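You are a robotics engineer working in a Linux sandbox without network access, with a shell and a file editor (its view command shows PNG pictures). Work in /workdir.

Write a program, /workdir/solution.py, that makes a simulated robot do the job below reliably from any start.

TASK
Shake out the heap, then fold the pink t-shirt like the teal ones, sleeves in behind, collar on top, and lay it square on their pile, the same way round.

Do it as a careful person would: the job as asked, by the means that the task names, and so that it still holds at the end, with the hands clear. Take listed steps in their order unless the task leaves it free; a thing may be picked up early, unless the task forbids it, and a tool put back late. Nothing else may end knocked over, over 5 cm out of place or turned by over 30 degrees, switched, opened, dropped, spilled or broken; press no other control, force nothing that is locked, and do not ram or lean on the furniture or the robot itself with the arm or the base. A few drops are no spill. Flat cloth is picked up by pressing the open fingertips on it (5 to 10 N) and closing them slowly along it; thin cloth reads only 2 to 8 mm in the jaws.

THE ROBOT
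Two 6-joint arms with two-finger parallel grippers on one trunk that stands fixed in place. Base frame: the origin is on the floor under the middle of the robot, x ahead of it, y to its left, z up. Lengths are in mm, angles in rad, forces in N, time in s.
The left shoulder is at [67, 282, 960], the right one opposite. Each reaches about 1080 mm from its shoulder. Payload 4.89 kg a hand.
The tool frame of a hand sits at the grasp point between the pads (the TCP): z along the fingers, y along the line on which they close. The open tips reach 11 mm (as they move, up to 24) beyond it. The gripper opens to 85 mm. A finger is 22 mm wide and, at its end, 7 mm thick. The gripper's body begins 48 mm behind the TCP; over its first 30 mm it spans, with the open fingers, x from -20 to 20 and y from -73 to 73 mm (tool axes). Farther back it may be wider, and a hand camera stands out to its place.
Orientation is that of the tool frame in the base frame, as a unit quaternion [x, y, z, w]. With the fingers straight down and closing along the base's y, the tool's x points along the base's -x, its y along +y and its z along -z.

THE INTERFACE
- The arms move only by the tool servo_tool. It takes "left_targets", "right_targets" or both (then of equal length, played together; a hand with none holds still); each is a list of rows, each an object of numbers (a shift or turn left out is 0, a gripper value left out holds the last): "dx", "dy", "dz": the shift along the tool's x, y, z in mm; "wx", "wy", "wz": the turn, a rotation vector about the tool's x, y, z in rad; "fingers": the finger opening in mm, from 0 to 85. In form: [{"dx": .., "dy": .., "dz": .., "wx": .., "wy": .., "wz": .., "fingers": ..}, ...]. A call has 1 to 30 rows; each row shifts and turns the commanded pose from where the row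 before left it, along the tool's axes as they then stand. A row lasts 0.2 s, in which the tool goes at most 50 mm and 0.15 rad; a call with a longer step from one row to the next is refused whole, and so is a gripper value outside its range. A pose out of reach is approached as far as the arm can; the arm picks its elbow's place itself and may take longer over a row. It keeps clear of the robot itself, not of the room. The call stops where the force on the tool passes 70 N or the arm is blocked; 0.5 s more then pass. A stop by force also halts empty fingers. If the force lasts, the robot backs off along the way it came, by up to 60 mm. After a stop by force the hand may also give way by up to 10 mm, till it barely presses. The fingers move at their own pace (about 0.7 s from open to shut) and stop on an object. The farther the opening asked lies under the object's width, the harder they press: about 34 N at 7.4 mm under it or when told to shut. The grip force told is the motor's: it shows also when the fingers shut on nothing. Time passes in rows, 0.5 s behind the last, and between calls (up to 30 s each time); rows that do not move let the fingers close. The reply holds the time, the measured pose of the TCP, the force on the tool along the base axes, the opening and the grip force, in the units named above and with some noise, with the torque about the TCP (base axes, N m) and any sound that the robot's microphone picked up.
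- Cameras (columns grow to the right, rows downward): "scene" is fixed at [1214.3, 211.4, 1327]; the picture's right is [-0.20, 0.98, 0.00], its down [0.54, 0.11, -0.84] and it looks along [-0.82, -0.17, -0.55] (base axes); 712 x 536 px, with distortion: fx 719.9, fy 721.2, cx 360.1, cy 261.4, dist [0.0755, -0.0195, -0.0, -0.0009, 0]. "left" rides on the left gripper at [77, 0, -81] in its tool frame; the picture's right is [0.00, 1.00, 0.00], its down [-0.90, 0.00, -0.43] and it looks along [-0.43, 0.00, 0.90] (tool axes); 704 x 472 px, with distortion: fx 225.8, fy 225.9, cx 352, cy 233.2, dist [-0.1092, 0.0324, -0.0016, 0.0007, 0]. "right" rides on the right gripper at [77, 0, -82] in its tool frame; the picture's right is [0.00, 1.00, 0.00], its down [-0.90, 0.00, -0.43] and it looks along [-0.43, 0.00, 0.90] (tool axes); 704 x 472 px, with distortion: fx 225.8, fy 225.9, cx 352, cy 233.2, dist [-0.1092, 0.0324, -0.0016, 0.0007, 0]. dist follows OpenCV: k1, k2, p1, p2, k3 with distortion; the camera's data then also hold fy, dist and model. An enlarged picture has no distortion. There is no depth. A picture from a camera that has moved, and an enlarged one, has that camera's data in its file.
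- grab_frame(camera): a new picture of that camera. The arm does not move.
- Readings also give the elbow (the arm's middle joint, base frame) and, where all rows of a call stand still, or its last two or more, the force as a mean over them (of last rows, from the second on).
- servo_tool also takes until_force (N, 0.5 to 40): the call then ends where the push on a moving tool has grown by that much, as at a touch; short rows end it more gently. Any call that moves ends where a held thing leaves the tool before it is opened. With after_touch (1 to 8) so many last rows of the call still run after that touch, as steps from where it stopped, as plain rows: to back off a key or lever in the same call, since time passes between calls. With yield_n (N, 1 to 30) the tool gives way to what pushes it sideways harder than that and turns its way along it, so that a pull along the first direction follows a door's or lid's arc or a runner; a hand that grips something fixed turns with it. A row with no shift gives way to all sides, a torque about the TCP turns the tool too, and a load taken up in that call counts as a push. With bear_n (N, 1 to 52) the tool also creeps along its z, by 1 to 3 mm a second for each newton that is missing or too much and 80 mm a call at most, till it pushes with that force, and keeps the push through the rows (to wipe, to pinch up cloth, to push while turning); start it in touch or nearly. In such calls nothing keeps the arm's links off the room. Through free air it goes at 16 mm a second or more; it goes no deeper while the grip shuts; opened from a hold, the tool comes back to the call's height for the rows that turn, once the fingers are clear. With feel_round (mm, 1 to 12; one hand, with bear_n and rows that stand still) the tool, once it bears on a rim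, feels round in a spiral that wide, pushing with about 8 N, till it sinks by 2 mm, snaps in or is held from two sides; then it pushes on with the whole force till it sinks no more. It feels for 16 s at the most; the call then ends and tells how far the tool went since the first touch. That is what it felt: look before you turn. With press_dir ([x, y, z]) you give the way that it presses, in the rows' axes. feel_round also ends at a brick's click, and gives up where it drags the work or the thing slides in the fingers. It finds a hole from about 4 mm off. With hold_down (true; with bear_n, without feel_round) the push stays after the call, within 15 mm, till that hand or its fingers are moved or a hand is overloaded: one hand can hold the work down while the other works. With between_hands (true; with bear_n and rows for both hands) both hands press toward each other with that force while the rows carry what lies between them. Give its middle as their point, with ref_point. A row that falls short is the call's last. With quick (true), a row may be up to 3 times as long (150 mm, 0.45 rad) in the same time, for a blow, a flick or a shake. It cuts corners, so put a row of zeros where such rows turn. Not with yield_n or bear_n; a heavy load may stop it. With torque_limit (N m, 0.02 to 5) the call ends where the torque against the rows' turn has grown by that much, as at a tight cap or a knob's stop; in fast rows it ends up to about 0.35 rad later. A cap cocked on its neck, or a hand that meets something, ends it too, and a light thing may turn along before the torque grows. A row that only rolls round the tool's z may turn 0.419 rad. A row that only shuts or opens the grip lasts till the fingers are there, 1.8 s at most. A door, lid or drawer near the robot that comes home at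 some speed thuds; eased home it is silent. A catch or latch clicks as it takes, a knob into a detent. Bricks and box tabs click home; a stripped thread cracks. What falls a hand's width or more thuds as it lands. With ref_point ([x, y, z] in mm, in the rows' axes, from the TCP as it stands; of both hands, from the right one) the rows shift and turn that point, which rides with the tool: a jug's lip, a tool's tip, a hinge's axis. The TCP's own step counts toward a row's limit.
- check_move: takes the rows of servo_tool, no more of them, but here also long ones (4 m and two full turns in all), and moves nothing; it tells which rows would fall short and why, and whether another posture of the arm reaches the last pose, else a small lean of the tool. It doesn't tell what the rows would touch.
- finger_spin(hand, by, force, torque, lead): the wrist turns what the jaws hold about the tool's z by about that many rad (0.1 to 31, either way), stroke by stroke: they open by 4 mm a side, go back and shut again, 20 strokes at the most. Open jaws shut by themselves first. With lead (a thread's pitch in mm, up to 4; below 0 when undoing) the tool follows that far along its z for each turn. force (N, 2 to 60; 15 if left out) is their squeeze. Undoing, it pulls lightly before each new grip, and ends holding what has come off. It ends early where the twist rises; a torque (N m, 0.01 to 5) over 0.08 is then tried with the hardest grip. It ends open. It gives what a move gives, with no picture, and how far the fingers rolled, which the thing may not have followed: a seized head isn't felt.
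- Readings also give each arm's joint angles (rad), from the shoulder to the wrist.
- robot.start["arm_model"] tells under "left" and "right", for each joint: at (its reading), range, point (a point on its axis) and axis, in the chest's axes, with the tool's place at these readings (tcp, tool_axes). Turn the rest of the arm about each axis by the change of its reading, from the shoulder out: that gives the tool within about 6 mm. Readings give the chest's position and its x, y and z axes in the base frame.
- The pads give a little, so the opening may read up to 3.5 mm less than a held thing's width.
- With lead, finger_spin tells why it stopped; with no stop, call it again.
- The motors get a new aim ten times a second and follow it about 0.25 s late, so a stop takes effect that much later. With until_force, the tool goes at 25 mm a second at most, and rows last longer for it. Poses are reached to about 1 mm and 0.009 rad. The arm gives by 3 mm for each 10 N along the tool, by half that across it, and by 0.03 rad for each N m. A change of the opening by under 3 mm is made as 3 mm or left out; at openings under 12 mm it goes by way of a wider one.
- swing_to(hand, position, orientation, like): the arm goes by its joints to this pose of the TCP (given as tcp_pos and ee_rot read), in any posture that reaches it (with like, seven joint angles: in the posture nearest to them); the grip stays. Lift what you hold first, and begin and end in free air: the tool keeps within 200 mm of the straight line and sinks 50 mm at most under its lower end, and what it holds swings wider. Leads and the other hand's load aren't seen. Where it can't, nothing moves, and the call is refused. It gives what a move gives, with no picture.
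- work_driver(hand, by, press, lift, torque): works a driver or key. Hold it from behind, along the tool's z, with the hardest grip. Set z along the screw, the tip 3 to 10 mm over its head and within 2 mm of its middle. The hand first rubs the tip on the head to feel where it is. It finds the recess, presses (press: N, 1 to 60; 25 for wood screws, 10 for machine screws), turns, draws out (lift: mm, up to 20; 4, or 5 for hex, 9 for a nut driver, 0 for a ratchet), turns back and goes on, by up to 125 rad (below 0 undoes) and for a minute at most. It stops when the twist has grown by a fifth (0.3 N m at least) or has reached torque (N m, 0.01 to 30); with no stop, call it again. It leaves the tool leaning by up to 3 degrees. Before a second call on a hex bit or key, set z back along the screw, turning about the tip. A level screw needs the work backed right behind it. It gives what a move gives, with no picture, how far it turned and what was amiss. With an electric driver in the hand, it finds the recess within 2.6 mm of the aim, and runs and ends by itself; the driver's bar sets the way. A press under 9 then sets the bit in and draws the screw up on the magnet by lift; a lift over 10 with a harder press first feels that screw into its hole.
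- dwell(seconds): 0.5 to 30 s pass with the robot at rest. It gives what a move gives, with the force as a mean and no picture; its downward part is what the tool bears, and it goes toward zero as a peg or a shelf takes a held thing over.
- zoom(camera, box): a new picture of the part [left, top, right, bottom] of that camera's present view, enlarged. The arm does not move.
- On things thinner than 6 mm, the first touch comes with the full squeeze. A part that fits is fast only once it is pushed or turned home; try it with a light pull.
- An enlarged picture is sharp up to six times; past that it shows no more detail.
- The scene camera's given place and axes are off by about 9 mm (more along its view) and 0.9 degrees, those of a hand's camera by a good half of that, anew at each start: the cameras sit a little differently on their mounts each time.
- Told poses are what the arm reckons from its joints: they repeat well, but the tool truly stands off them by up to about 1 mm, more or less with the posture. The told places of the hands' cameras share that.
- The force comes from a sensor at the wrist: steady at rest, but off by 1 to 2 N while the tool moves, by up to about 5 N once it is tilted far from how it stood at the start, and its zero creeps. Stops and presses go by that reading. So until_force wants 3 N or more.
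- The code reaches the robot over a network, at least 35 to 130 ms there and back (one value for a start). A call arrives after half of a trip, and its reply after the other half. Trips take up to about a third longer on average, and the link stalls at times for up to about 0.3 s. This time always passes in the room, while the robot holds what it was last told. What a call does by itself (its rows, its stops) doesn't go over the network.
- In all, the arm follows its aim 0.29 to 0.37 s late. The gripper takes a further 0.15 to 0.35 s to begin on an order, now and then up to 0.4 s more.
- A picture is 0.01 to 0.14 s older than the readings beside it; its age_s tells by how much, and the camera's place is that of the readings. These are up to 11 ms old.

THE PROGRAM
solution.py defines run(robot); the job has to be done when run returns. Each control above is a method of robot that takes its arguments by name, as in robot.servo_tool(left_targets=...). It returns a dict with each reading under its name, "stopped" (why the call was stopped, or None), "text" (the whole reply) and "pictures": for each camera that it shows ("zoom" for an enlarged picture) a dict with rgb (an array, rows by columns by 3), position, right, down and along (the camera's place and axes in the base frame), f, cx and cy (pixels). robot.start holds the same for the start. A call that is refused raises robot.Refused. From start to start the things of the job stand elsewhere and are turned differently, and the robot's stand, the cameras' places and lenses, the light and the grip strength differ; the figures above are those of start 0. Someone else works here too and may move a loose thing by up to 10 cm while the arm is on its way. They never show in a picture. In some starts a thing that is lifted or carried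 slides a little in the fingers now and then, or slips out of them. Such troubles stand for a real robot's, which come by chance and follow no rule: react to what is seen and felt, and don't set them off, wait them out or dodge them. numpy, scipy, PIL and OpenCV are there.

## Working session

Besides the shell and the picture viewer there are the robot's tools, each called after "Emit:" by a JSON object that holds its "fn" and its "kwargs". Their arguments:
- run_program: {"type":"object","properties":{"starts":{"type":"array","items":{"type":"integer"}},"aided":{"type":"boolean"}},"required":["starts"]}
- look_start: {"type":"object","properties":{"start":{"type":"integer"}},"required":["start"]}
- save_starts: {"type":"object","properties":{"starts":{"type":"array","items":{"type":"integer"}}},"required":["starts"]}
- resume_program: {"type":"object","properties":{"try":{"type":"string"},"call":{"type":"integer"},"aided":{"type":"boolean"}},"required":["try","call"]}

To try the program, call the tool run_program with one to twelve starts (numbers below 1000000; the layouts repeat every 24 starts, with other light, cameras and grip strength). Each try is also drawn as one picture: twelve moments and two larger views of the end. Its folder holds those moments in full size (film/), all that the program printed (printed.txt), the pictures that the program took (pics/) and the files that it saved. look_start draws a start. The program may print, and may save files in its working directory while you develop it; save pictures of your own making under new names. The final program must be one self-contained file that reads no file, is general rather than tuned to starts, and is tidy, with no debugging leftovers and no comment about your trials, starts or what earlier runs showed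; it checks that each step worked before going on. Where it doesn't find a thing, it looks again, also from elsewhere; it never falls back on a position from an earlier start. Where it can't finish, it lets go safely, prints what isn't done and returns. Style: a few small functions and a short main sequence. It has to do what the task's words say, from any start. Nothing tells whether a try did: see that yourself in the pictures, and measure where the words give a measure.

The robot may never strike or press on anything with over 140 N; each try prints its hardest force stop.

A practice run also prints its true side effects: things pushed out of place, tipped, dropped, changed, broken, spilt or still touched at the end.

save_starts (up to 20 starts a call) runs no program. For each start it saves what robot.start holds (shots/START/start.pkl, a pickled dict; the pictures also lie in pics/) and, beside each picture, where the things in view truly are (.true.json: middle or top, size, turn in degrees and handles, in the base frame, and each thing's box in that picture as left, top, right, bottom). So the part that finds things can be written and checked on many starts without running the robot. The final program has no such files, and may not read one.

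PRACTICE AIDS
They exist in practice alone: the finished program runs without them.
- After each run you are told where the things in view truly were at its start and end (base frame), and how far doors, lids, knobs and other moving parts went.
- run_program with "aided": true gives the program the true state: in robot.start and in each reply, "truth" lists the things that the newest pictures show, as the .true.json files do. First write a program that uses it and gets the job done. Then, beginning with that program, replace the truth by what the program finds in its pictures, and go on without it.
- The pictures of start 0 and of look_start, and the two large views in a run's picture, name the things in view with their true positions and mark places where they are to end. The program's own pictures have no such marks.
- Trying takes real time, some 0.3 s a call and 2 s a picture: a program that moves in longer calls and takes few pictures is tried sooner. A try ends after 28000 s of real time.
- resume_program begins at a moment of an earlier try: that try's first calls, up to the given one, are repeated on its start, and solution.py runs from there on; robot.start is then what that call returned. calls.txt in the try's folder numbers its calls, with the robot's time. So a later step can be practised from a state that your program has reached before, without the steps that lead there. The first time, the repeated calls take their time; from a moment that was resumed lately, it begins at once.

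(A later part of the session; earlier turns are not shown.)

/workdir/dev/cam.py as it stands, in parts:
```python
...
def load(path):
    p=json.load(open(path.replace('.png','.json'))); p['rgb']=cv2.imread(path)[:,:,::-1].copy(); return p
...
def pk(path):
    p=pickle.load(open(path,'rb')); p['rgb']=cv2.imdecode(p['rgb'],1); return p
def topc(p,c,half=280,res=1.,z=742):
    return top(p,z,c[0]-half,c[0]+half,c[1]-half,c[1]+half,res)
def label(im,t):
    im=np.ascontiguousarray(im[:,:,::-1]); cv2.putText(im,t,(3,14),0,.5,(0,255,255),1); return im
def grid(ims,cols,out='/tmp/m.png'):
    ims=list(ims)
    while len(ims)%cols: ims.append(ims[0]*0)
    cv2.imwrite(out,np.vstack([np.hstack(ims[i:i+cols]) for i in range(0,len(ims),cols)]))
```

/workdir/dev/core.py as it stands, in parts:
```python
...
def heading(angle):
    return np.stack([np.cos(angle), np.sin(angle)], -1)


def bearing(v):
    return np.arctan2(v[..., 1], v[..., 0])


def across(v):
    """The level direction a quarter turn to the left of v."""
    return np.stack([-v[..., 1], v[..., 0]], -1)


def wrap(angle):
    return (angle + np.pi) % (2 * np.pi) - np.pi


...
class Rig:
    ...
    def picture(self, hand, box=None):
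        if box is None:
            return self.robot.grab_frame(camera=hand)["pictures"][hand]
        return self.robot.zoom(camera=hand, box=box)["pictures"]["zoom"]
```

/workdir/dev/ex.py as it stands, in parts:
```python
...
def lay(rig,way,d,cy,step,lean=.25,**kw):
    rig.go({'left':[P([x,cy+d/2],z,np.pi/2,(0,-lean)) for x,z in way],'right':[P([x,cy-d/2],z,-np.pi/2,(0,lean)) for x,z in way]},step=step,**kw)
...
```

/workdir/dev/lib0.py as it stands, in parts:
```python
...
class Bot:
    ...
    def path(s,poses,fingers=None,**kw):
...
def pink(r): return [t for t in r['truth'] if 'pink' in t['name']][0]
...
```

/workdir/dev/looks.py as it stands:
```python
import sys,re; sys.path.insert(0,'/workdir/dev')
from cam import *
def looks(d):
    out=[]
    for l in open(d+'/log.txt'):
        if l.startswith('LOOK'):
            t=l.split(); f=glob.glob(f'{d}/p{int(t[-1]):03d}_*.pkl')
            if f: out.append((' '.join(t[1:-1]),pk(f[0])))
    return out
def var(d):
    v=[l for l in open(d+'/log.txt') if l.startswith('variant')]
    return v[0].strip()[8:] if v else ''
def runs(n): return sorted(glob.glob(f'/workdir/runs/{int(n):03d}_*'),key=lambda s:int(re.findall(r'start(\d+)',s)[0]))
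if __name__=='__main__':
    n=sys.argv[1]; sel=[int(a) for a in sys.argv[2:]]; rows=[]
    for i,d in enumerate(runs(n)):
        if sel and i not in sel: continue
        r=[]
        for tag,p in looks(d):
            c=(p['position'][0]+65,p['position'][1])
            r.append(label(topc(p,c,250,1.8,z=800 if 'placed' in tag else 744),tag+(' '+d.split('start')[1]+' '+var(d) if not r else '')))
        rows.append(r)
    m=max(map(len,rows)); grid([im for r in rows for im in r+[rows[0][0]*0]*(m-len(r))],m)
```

View /tmp/m.png

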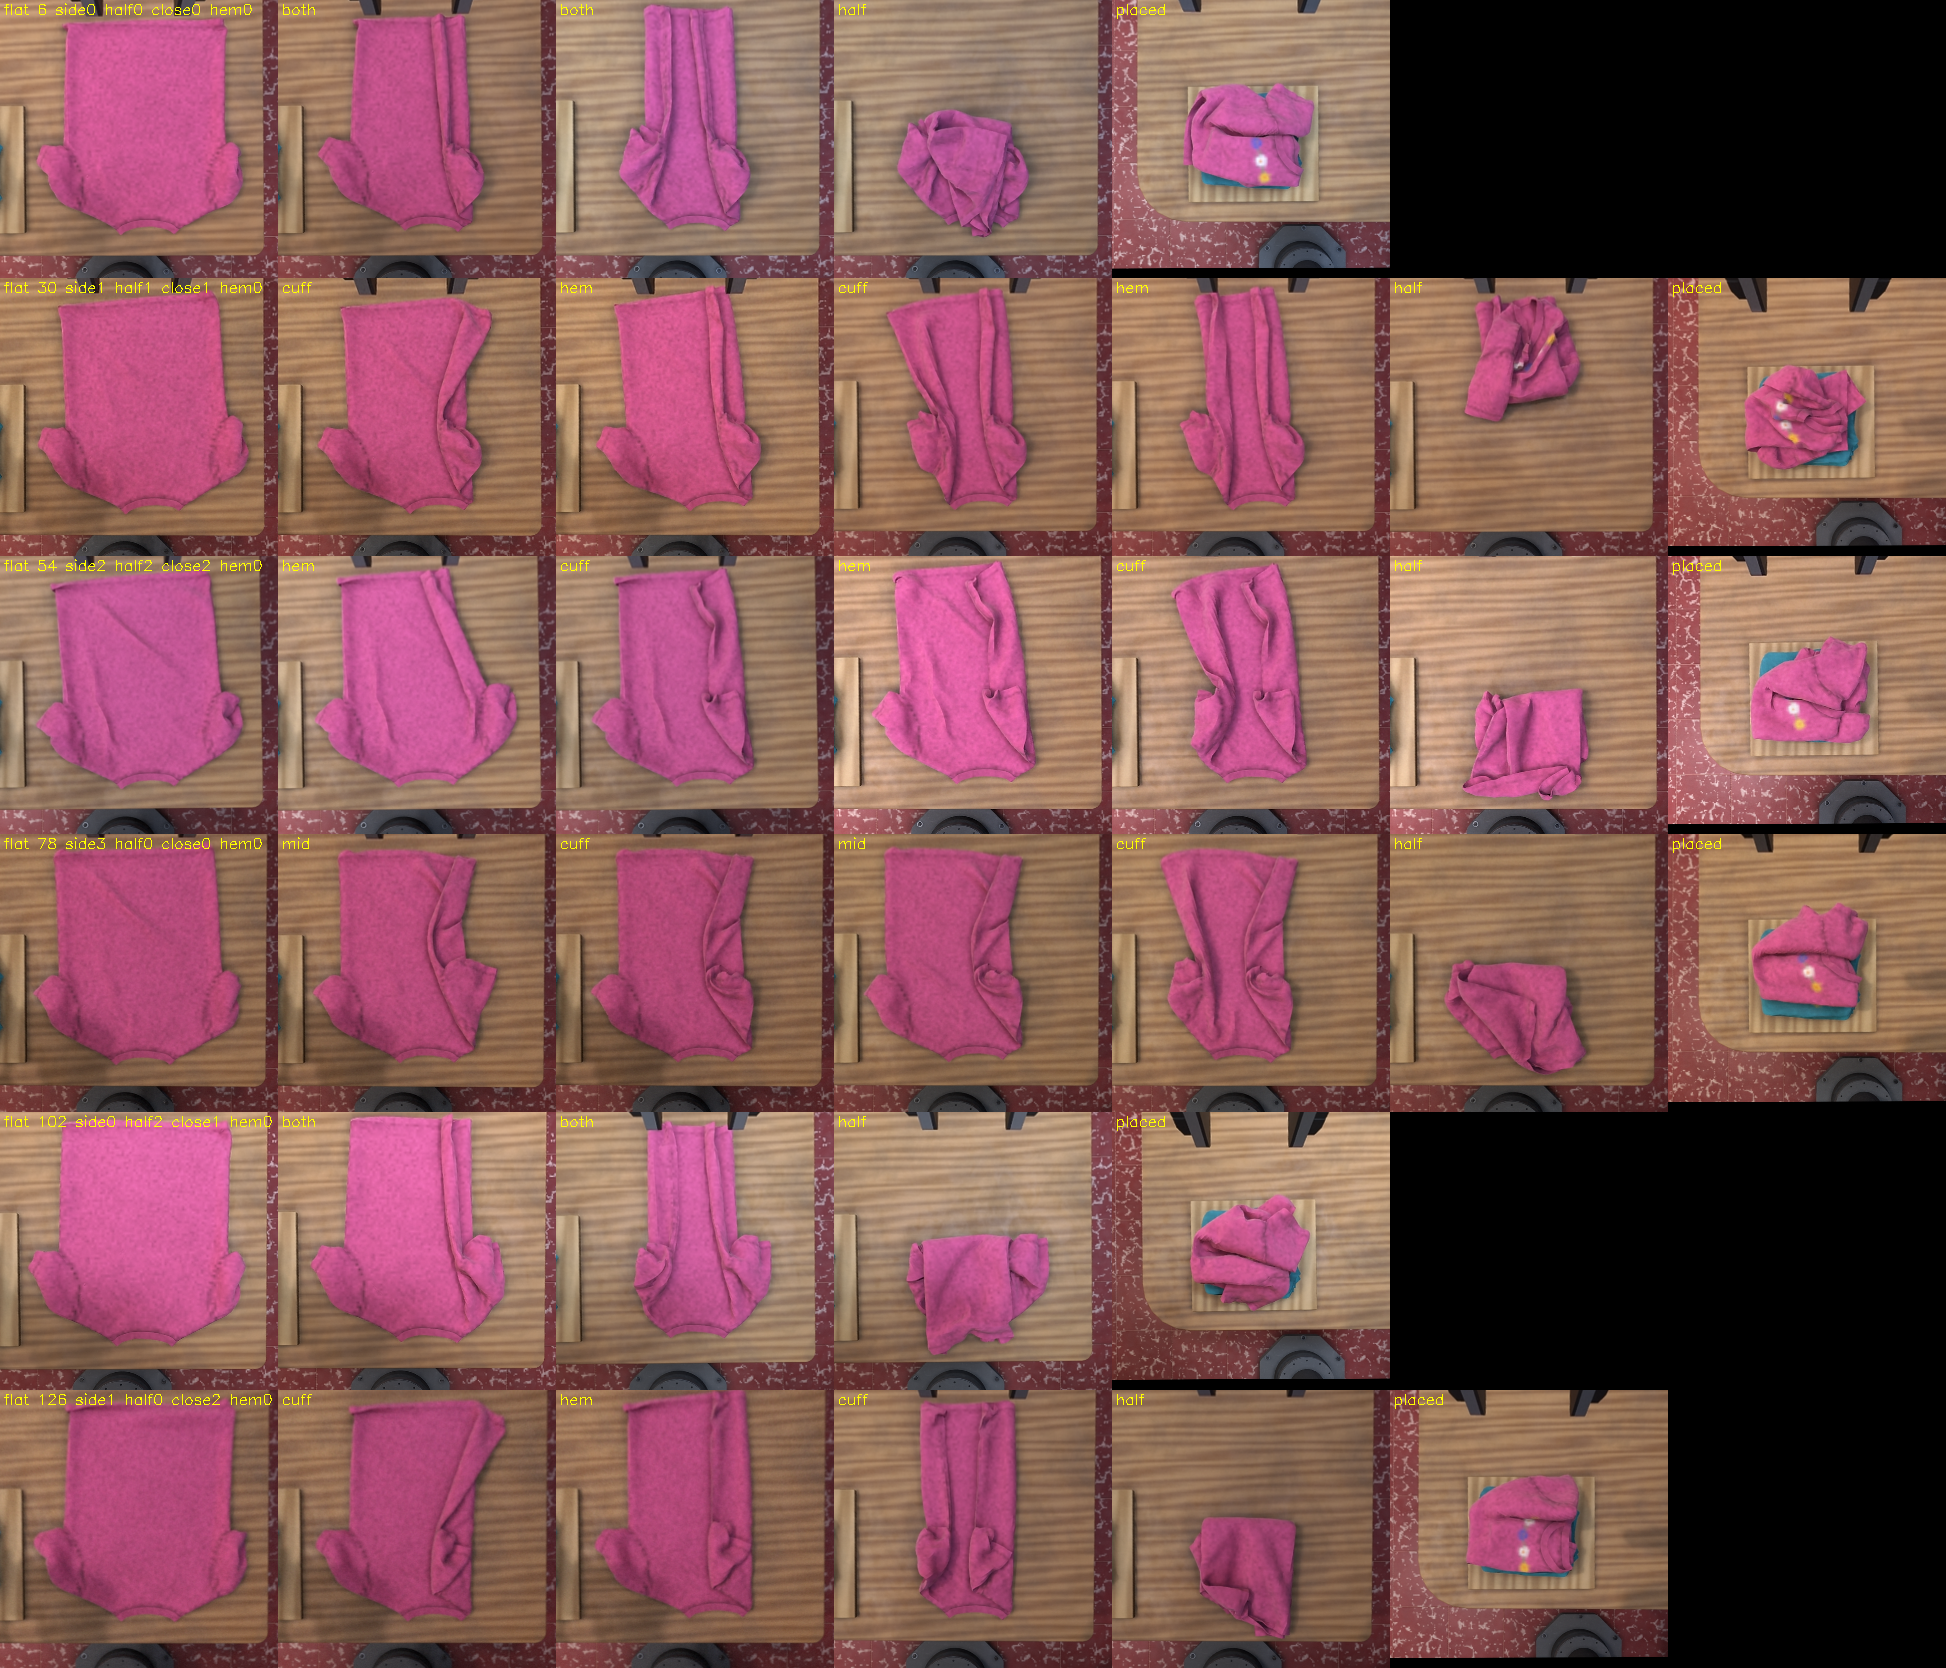

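```bash
cd /workdir; python3 - <<'EOF'
import sys; sys.path.insert(0,'/workdir/dev')
from looks import *
ims=[]
R=runs(7)
for d in R[6:]:
    L=looks(d)
    ims.append([label(topc(p,(p['position'][0]+65,p['position'][1]),250,1.8,z=800 if 'placed' in tag else 744),tag+' '+(var(d) if tag=='flat' else '')) for tag,p in (L[0],L[-3],L[-2])])
grid([r[k] for k in range(3) for r in ims],6)
a=cv2.imread('/tmp/m.png')
sc=[cv2.resize(pk(sorted(glob.glob(d+'/p*_scene.pkl'))[0])['rgb'],(417,314))[:,:,::-1] for d in (R[4],R[5],R[8],R[1])]
cv2.imwrite('/tmp/m.png',np.vstack([a,np.hstack(sc)]))
EOF
for d in runs/007_start{6,30,54}; do grep -E "^[0-9]+ t" $d/log.txt | awk '{t=$3; if ($6<=3 && $0 !~ / w[2-8][0-9]\./) printf "%.1fs %s %s | ", t-p, $(NF-1), $NF; p=t}'; echo; done
```

```text
1.9s w6.5 g6.8 | 1.4s w5.6 g6.2 | 1.6s w2.0 g40.3 | 2.2s w2.7 g41.0 | 2.6s w3.6 g9.0 | 1.6s w3.6 g40.5 | 2.2s w4.1 g41.2 | 
5.9s w4.4 g10.3 | 1.2s w4.4 g10.7 | 1.6s w2.1 g36.5 | 2.5s w3.6 g37.2 | 1.6s w2.9 g36.8 | 1.9s w3.6 g37.0 | 1.6s w2.1 g36.7 | 1.5s w2.1 g36.5 | 1.6s w8.3 g37.2 | 
2.0s w4.4 g16.3 | 1.3s w3.6 g35.3 | 1.4s w2.0 g34.5 | 1.3s w3.6 g34.7 | 2.0s w3.6 g11.1 | 1.4s w3.2 g34.9 | 1.3s w4.4 g34.6 | 2.3s w4.4 g8.9 | 2.0s w3.6 g34.7 | 
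```

View /tmp/m.png

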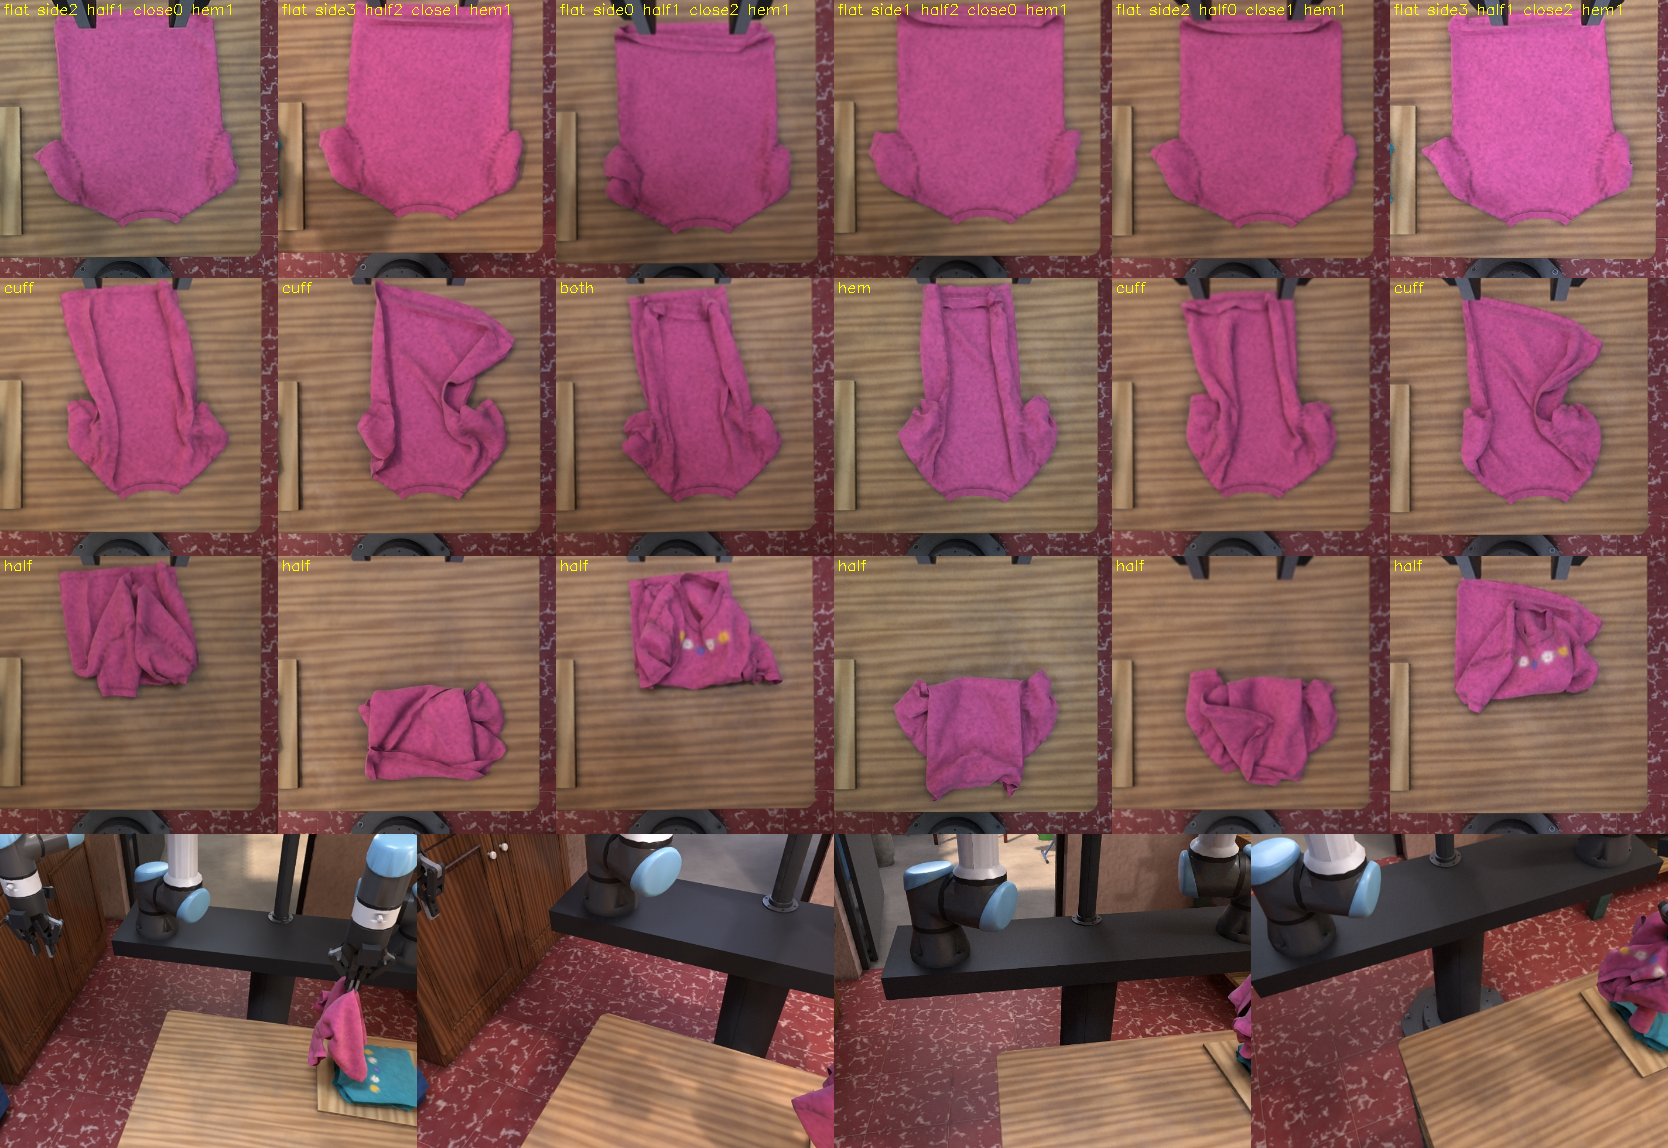

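```bash
cd /workdir; cat > dev/see.py <<'EOF'


# ---------------------------------------------------------------- seeing

def project(picture, points):
    """Pixel columns and rows of points in the base frame; -1 for those far out of view."""
    offset = np.asarray(points, np.float32) - np.float32(picture["position"])
    depth = np.maximum(offset @ np.float32(picture["along"]), 1e-3)
    x, y = (offset @ np.float32(picture[axis]) / depth for axis in ("right", "down"))
    k1, k2, p1, p2, k3 = (float(k) for k in picture.get("dist", np.zeros(5)))
    r2 = np.minimum(x * x + y * y, 9)
    gain = 1 + r2 * (k1 + r2 * (k2 + r2 * k3))
    column = picture["cx"] + picture["f"] * (x * gain + 2 * p1 * x * y + p2 * (r2 + 2 * x * x))
    row = picture["cy"] + picture.get("fy", picture["f"]) * (y * gain + 2 * p2 * x * y + p1 * (r2 + 2 * y * y))
    return np.where(r2 < 6, column, -1).astype(np.float32), np.where(r2 < 6, row, -1).astype(np.float32)


class Plan:
    """A picture redrawn as seen from straight above on a level plane, with masks of its colours."""

    def __init__(self, picture, middle, height, half=330.0, cell=1.5):
        self.origin, self.cell = np.asarray(middle[:2], float) - half, cell
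        steps = np.arange(0, 2 * half, cell)
        self.places = np.stack(np.meshgrid(steps, steps), -1) + self.origin
        points = np.concatenate([self.places, np.full(self.places.shape[:2] + (1,), height)], -1)
        self.rgb = cv2.remap(np.ascontiguousarray(picture["rgb"]), *project(picture, points), cv2.INTER_LINEAR)
        smooth = cv2.GaussianBlur(self.rgb, (0, 0), 0.8).astype(np.float32)
        hue, saturation, value = cv2.split(cv2.cvtColor(smooth, cv2.COLOR_RGB2HSV))
        woody = (hue > 10) & (hue < 50) & (saturation > 0.15) & (value > 70)
        if woody.mean() > 0.005:            # the table top tells the light's colour and strength
            smooth *= np.float32([180, 142, 114]) / np.median(smooth[woody], axis=0)
        self.hue, self.saturation, self.value = cv2.split(cv2.cvtColor(smooth, cv2.COLOR_RGB2HSV))
        self.wood = self.coloured(10, 50, 0.18, 80)
        self.teal = self.coloured(165, 212, 0.3, 50)
        self.pink = self.coloured(290, 345, 0.3, 25)

    def coloured(self, low, high, saturation, value):
        return (self.hue > low) & (self.hue < high) & (self.saturation > saturation) & (self.value > value)

    def blob(self, mask, grain=4.0):
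        """The largest patch of a mask, without specks and holes."""
        disc = cv2.getStructuringElement(cv2.MORPH_ELLIPSE, (2 * int(grain / self.cell) + 1,) * 2)
        labels, count = ndimage.label(cv2.morphologyEx(mask.astype(np.uint8), cv2.MORPH_OPEN, disc))
        if not count:
            return mask & False
        return ndimage.binary_fill_holes(labels == 1 + np.argmax(np.bincount(labels.ravel())[1:]))

    def area(self, mask):
        return mask.sum() * self.cell ** 2

    def outline(self, mask):
        contours = cv2.findContours(mask.astype(np.uint8), cv2.RETR_EXTERNAL, cv2.CHAIN_APPROX_NONE)[0]
        return max(contours, key=len)[:, 0] * self.cell + self.origin

    def inside(self, polygon):
        corners = np.round((polygon - self.origin) / self.cell).astype(np.int32)
        return cv2.fillPoly(np.zeros(self.pink.shape, np.uint8), [corners], 1) > 0
EOF
python3 - <<'EOF'
import pickle,sys,json
exec(open('/workdir/dev/core.py').read()+open('/workdir/dev/see.py').read())
sys.path.insert(0,'/workdir/dev'); import cam
ims=[];lay={}
for i in range(24):
    d=pickle.load(open(f'/workdir/shots/{i}/start.pkl','rb'))
    T={t['name']:t for c in('left','right','scene') for t in json.load(open(f'/workdir/shots/{i}/pics/000_{c}.true.json'))['things'][::-1]}
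    pts=[];row=[]
    for h in ('left','right','scene'):
        p=Plan(d['pictures'][h],(800,200),740,900,5)
        m=p.blob(p.wood,12)
        if h!='scene': pts.append(p.places[m])
        o=p.rgb.copy()//2; o[m]=(200,200,0); o[p.pink]=(255,0,255); o[p.teal]=(0,255,255)
        if h!='scene': row.append(o.transpose(1,0,2)[::-1,::-1])
    hull=cv2.convexHull(np.vstack(pts).astype('f4'))[:,0]
    # orientation of the near edge
    b=np.array(T['laundry board']['centre'][:2]); yb=np.radians(T['laundry board']['yaw']+180)
    e=np.roll(hull,-1,0)-hull; L=np.linalg.norm(e,axis=1); a=bearing(e)
    dev=(a-yb+np.pi/4)%(np.pi/2)-np.pi/4; ok=(np.abs(dev)<.3)&(L>60)
    j=np.argmax(L*ok); ang=yb+dev[j]
    v=heading(ang);u=across(v); c=v*(hull@v).min()+u*(hull@u).min()
    tc=lambda q:np.round([(q-c)@u,(q-c)@v]).astype(int).tolist()
    lay[i]=dict(c=c,u=u,v=v,board=b,yaw=yb,heap=np.array(T['pink t-shirt']['centre'][:2]),own=np.array(T['pink t-shirt']['own_corners'])[:,:2],hull=hull)
    print(i,'corner',c.round(),'ang',round(np.degrees(wrap(ang))),'L',tc(np.array([60,420])),'R',tc(np.array([60,-420])),'board',tc(b),round(np.degrees(wrap(yb-ang))),'heap',tc(lay[i]['heap']),'sl',tc(lay[i]['own'][2]),tc(lay[i]['own'][3]))
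    if i%2==0: ims+=[cam.label(r,str(i)) for r in row]
pickle.dump(lay,open('/workdir/dev/layouts.pkl','wb'))
cam.grid([cv2.resize(m,(300,300)) for m in ims],6)
EOF
```

```text
0 corner [ 728. -198.] ang 45 L [909, -35] R [315, -629] board [535, 177] -4 heap [151, 138] sl [66, 74] [199, 228]
1 corner [ 635. -135.] ang 0 L [555, -575] R [-285, -575] board [590, 164] -3 heap [206, 165] sl [119, 104] [257, 253]
2 corner [ 505. -393.] ang -3 L [792, -480] R [-47, -443] board [531, 165] -4 heap [168, 175] sl [90, 103] [207, 268]
3 corner [587. 140.] ang 48 L [578, -146] R [15, -769] board [629, 271] -1 heap [218, 281] sl [125, 229] [276, 363]
4 corner [ 485. -170.] ang 0 L [590, -425] R [-250, -425] board [619, 158] 2 heap [165, 134] sl [64, 101] [238, 205]
5 corner [414. -79.] ang -10 L [427, -439] R [-399, -287] board [593, 178] 11 heap [208, 297] sl [131, 223] [243, 391]
6 corner [ 380. -310.] ang 0 L [730, -320] R [-110, -320] board [574, 167] 1 heap [161, 215] sl [85, 140] [194, 311]
7 corner [246.  58.] ang 1 L [365, -181] R [-475, -192] board [592, 145] -6 heap [212, 167] sl [144, 84] [236, 266]
8 corner [585. 160.] ang 45 L [555, -187] R [-39, -781] board [529, 170] 11 heap [125, 244] sl [69, 153] [136, 344]
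9 corner [ 370. -475.] ang 0 L [895, -310] R [55, -310] board [586, 168] 3 heap [160, 262] sl [79, 193] [201, 355]
10 corner [ 487. -183.] ang 2 L [619, -403] R [-220, -436] board [567, 166] -1 heap [205, 201] sl [151, 108] [212, 301]
11 corner [285. 108.] ang 0 L [314, -223] R [-526, -229] board [589, 165] 1 heap [211, 170] sl [128, 103] [254, 261]
12 corner [ 310. -308.] ang -13 L [653, -408] R [-165, -219] board [626, 190] 7 heap [242, 267] sl [172, 187] [269, 364]
13 corner [340. -44.] ang -18 L [356, -408] R [-443, -151] board [594, 179] 9 heap [235, 360] sl [159, 284] [268, 455]
14 corner [ 511. -102.] ang -2 L [508, -467] R [-332, -441] board [535, 152] 2 heap [146, 147] sl [53, 96] [204, 230]
15 corner [ 485. -455.] ang 0 L [875, -425] R [35, -425] board [554, 159] -10 heap [147, 256] sl [49, 215] [215, 332]Traceback (most recent call last):
  File "<stdin>", line 17, in <module>
KeyError: 'laundry board'
```

View /tmp/m.png

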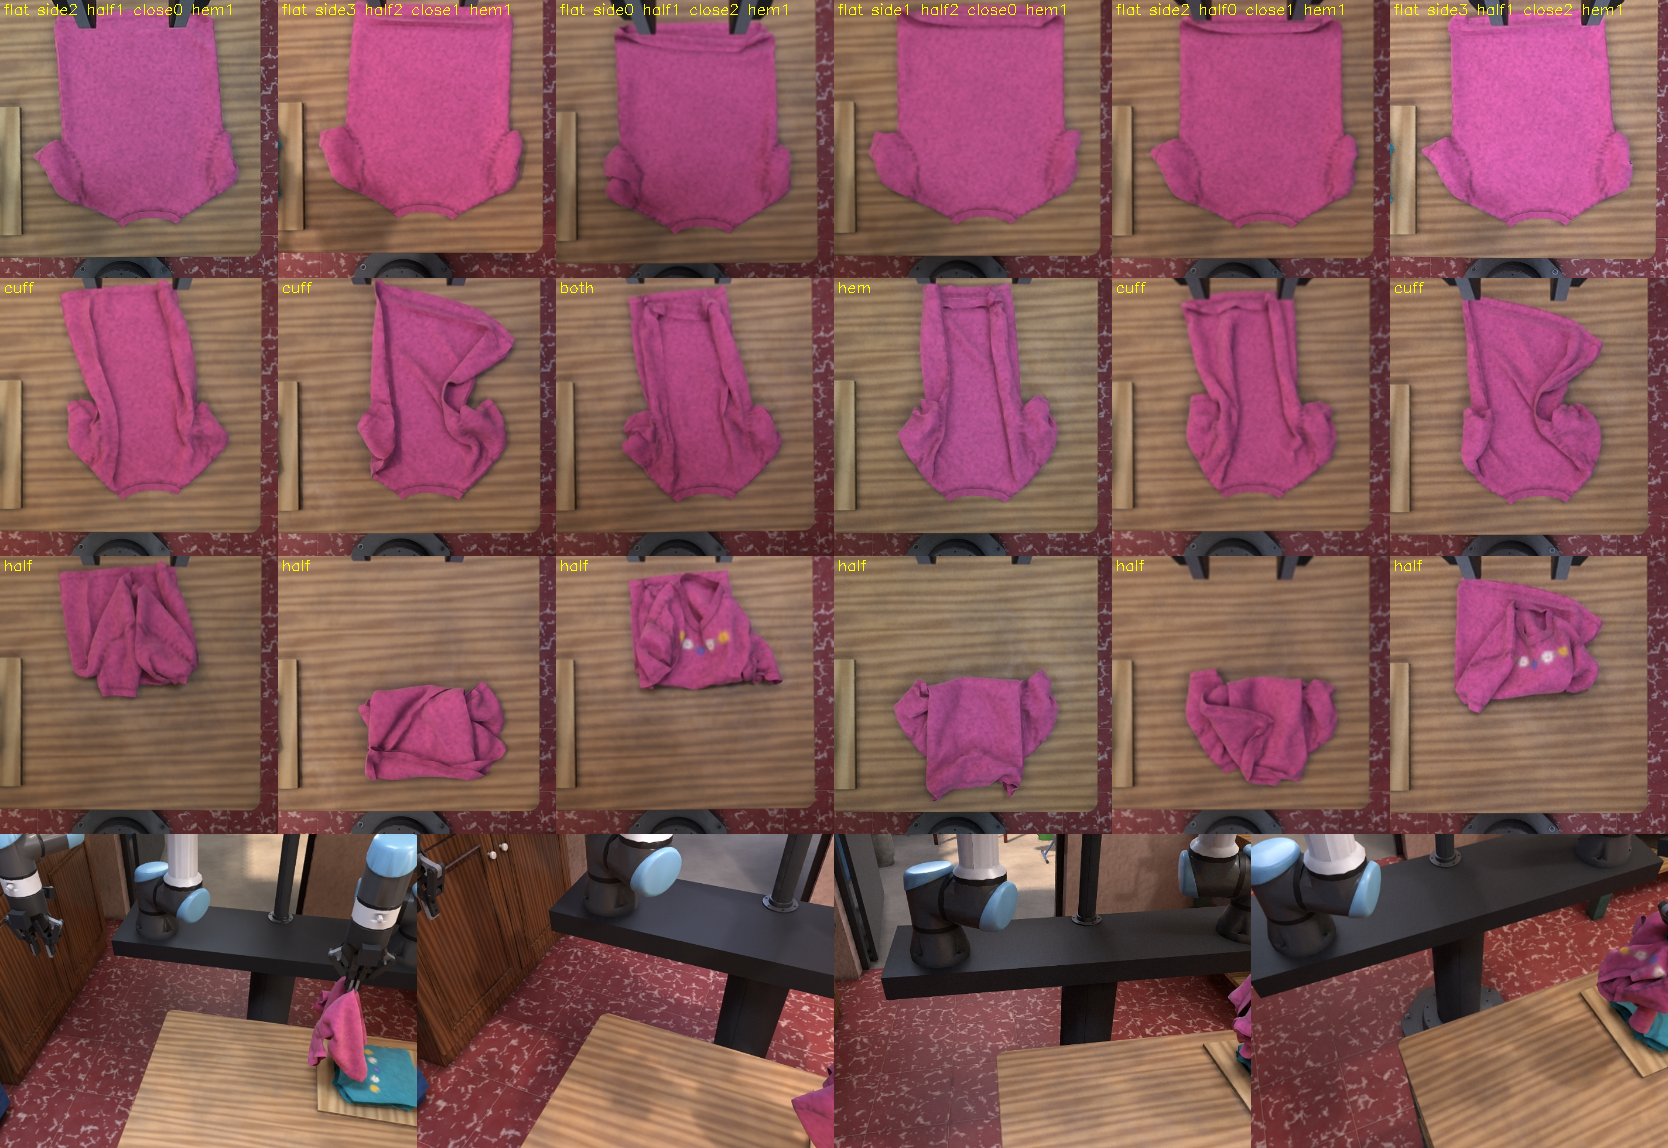

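```bash
cd /workdir && ls dev runs | head -100 && cat dev/core.py
```

```text
dev:
cam.py
core.py
dbg.py
e1.py
e2.py
e3.py
e4.py
ex.py
lib0.py
looks.py
mont.py
see.py

runs:
003_start4
004_start12
004_start14
004_start19
004_start4
006_start102
006_start126
006_start150
006_start174
006_start198
006_start222
006_start246
006_start270
006_start30
006_start54
006_start6
006_start78
007_start102
007_start126
007_start150
007_start174
007_start198
007_start222
007_start246
007_start270
007_start30
007_start54
007_start6
007_start78
import cv2
import numpy as np
from scipy import ndimage, optimize
from scipy.spatial.transform import Rotation

HANDS = ("left", "right")
OTHER = {"left": "right", "right": "left"}
UP = np.array([0.0, 0.0, 1.0])

# Arm and gripper, mm
UPPER_ARM, FOREARM, WRIST_SIDE, WRIST_AHEAD, TOOL = 425.0, 392.0, 134.0, 100.0, 242.0
TIP = 24.5                                  # shut fingertips beyond the TCP
CAMERA = np.array([77.0, 0.0, -81.0])       # in the tool frame


class Trouble(Exception):
    """A step did not work."""


# ---------------------------------------------------------------- geometry

def unit(v):
    return np.asarray(v, float) / np.maximum(np.linalg.norm(v, axis=-1, keepdims=True), 1e-9)


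def heading(angle):
    return np.stack([np.cos(angle), np.sin(angle)], -1)


def bearing(v):
    return np.arctan2(v[..., 1], v[..., 0])


def across(v):
    """The level direction a quarter turn to the left of v."""
    return np.stack([-v[..., 1], v[..., 0]], -1)


def wrap(angle):
    return (angle + np.pi) % (2 * np.pi) - np.pi


def tool_axes(pose):
    """A pose is the place of the shut fingertips, a yaw, and a level vector by which the fingers lean."""
    pose = np.asarray(pose, float)
    flat = pose.reshape(-1, 6)
    lean = Rotation.from_rotvec(np.c_[flat[:, 5], -flat[:, 4], np.zeros(len(flat))])
    turn = lean * Rotation.from_rotvec(np.outer(flat[:, 3], UP))
    return (turn.as_matrix() * [-1, 1, -1]).reshape(*pose.shape[:-1], 3, 3)


class Arm:
    """Where an arm's links are at a pose, with the elbow up."""

    def __init__(self, start, hand):
        self.base = np.add(start["chest position"], start["arm_model"][hand]["point"][0])
        self.inward = -np.sign(self.base[1])

    def azimuth(self, point):
        offset = np.asarray(point)[..., :2] - self.base[:2]
        distance = np.maximum(np.linalg.norm(offset, axis=-1), WRIST_SIDE)
        return bearing(offset) - self.inward * np.arcsin(WRIST_SIDE / distance)

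    def links(self, pose):
        """Returns the room to the nearest limit of the joints (mm) and spheres (x, y, z, r) round the links."""
        pose = np.asarray(pose, float)
        axes = tool_axes(pose)
        fingers = axes[..., 2]
        tcp = pose[..., :3] - TIP * fingers
        wrist = tcp - TOOL * fingers
        azimuth = self.azimuth(wrist)
        out = np.stack([np.cos(azimuth), np.sin(azimuth), 0 * azimuth], -1)
        pitch = np.cross(UP, out)
        side, ahead = self.inward * pitch, unit(np.cross(fingers, pitch))
        knuckle = wrist - WRIST_AHEAD * ahead
        span = knuckle - WRIST_SIDE * side - self.base
        length = np.linalg.norm(span, axis=-1)
        cosine = (UPPER_ARM ** 2 + length ** 2 - FOREARM ** 2) / (2 * UPPER_ARM * length)
        rise = np.arctan2(span[..., 2], (span * out).sum(-1)) + np.arccos(np.clip(cosine, -1, 1))
        elbow = self.base + UPPER_ARM * (np.cos(rise)[..., None] * out + np.sin(rise)[..., None] * UP)
        roll = np.arctan2((axes[..., 1] * ahead).sum(-1), -(axes[..., 0] * ahead).sum(-1))
        room = np.min([UPPER_ARM + FOREARM - 12 - length, (span * out).sum(-1) - 170,
                       200 * (2.95 - np.abs(roll)), 200 * (3.3 - np.abs(pose[..., 3] - azimuth))], axis=0)
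        jaws, body = axes[..., 1], tcp - 65 * fingers
        parts = [(self.base + WRIST_SIDE * side, elbow + WRIST_SIDE * side, 3, 65), (elbow, self.base + span, 6, 52),
                 (knuckle - 70 * side, knuckle - 15 * ahead, 2, 50), (wrist + 10 * ahead, tcp - 110 * fingers, 4, 48),
                 (wrist - 25 * fingers, tcp + axes @ CAMERA, 2, np.array([48, 30])), (body - 42 * jaws, body + 42 * jaws, 2, 28)]
        spheres = [np.concatenate([a + t * (b - a), np.full(a.shape[:-1] + (1,), r)], -1)
                   for a, b, n, radii in parts for t, r in zip(np.linspace(0, 1, n), np.broadcast_to(radii, n))]
        return room, np.stack(spheres, -2)


def gap(a, b):
    """Least distance between two sets of spheres."""
    a, b = a[..., :, None, :], b[..., None, :, :]
    return (np.linalg.norm(a[..., :3] - b[..., :3], axis=-1) - a[..., 3] - b[..., 3]).min((-1, -2))


# ---------------------------------------------------------------- moving

class Rig:
    """Moves the hands through poses in the base frame and keeps the newest readings."""

    def __init__(self, robot):
        self.robot, self.reading = robot, robot.start
        self.arm = {hand: Arm(robot.start, hand) for hand in HANDS}
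        self.pose = {hand: self.measured(hand) for hand in HANDS}

    def measured(self, hand):
        axes = Rotation.from_quat(self.reading[hand + "_ee_rot"]).as_matrix()
        tcp, fingers = np.array(self.reading[hand + "_tcp_pos"]), axes[:, 2]
        pose = np.r_[tcp + TIP * fingers, 0.0, unit(fingers[:2]) * np.arccos(np.clip(-fingers[2], -1, 1))]
        upright = tool_axes(pose).T @ axes
        azimuth = self.arm[hand].azimuth(tcp - TOOL * fingers)
        pose[3] = azimuth + wrap(-np.arctan2(upright[1, 0], upright[0, 0]) - azimuth)
        return pose

    def width(self, hand):
        return self.reading[hand + "_gripper_width"]

    def force(self, hand):
        return np.array(self.reading[hand + "_ft_force"])

    def play(self, paths, fingers=None, **options):
        """Plays equally long lists of poses, one row each. Returns why it stopped, or None."""
        rows = {}
        for hand, path in paths.items():
            poses = np.vstack([self.pose[hand], path])
            axes = tool_axes(poses)
            shift = np.einsum("nij,ni->nj", axes[:-1], np.diff(poses[:, :3] - TIP * axes[..., 2], axis=0))
            turn = Rotation.from_matrix(axes[:-1].transpose(0, 2, 1) @ axes[1:]).as_rotvec()
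            rows[hand] = [dict(zip(("dx", "dy", "dz", "wx", "wy", "wz"), row)) for row in np.c_[shift, turn].tolist()]
            if fingers is not None:
                for row, opening in zip(rows[hand], np.broadcast_to(fingers, len(path))):
                    row["fingers"] = float(opening)
        for first in range(0, len(path), 30):
            targets = {hand + "_targets": rows[hand][first:first + 30] for hand in rows}
            self.reading = self.robot.servo_tool(**targets, **options)
            if self.reading["stopped"]:
                break
        for hand, path in paths.items():
            now = self.measured(hand)
            followed = not self.reading["stopped"] and np.linalg.norm(now[:3] - path[-1][:3]) < 12
            self.pose[hand] = np.array(path[-1]) if followed else now
        return self.reading["stopped"]

    def go(self, ways, step=45.0, fingers=None, **options):
        """Moves the hands together through their waypoints, by at most step mm a row."""
        ways = {hand: np.vstack([self.pose[hand], way]) for hand, way in ways.items()}
        legs = np.array([np.diff(way, axis=0) for way in ways.values()])
        shift = np.linalg.norm(legs[..., :3], axis=-1) + TIP * np.linalg.norm(legs[..., 4:], axis=-1)
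        turn = np.linalg.norm(legs[..., 3:], axis=-1) / (0.42 if options.get("quick") else 0.14)
        counts = np.ceil(np.maximum(shift / step, turn).max(0) + 1e-6).astype(int)
        paths = {hand: np.vstack([np.linspace(a, b, n + 1)[1:] for a, b, n in zip(way, way[1:], counts)])
                 for hand, way in ways.items()}
        return self.play(paths, fingers, **options)

    def picture(self, hand, box=None):
        if box is None:
            return self.robot.grab_frame(camera=hand)["pictures"][hand]
        return self.robot.zoom(camera=hand, box=box)["pictures"]["zoom"]
```

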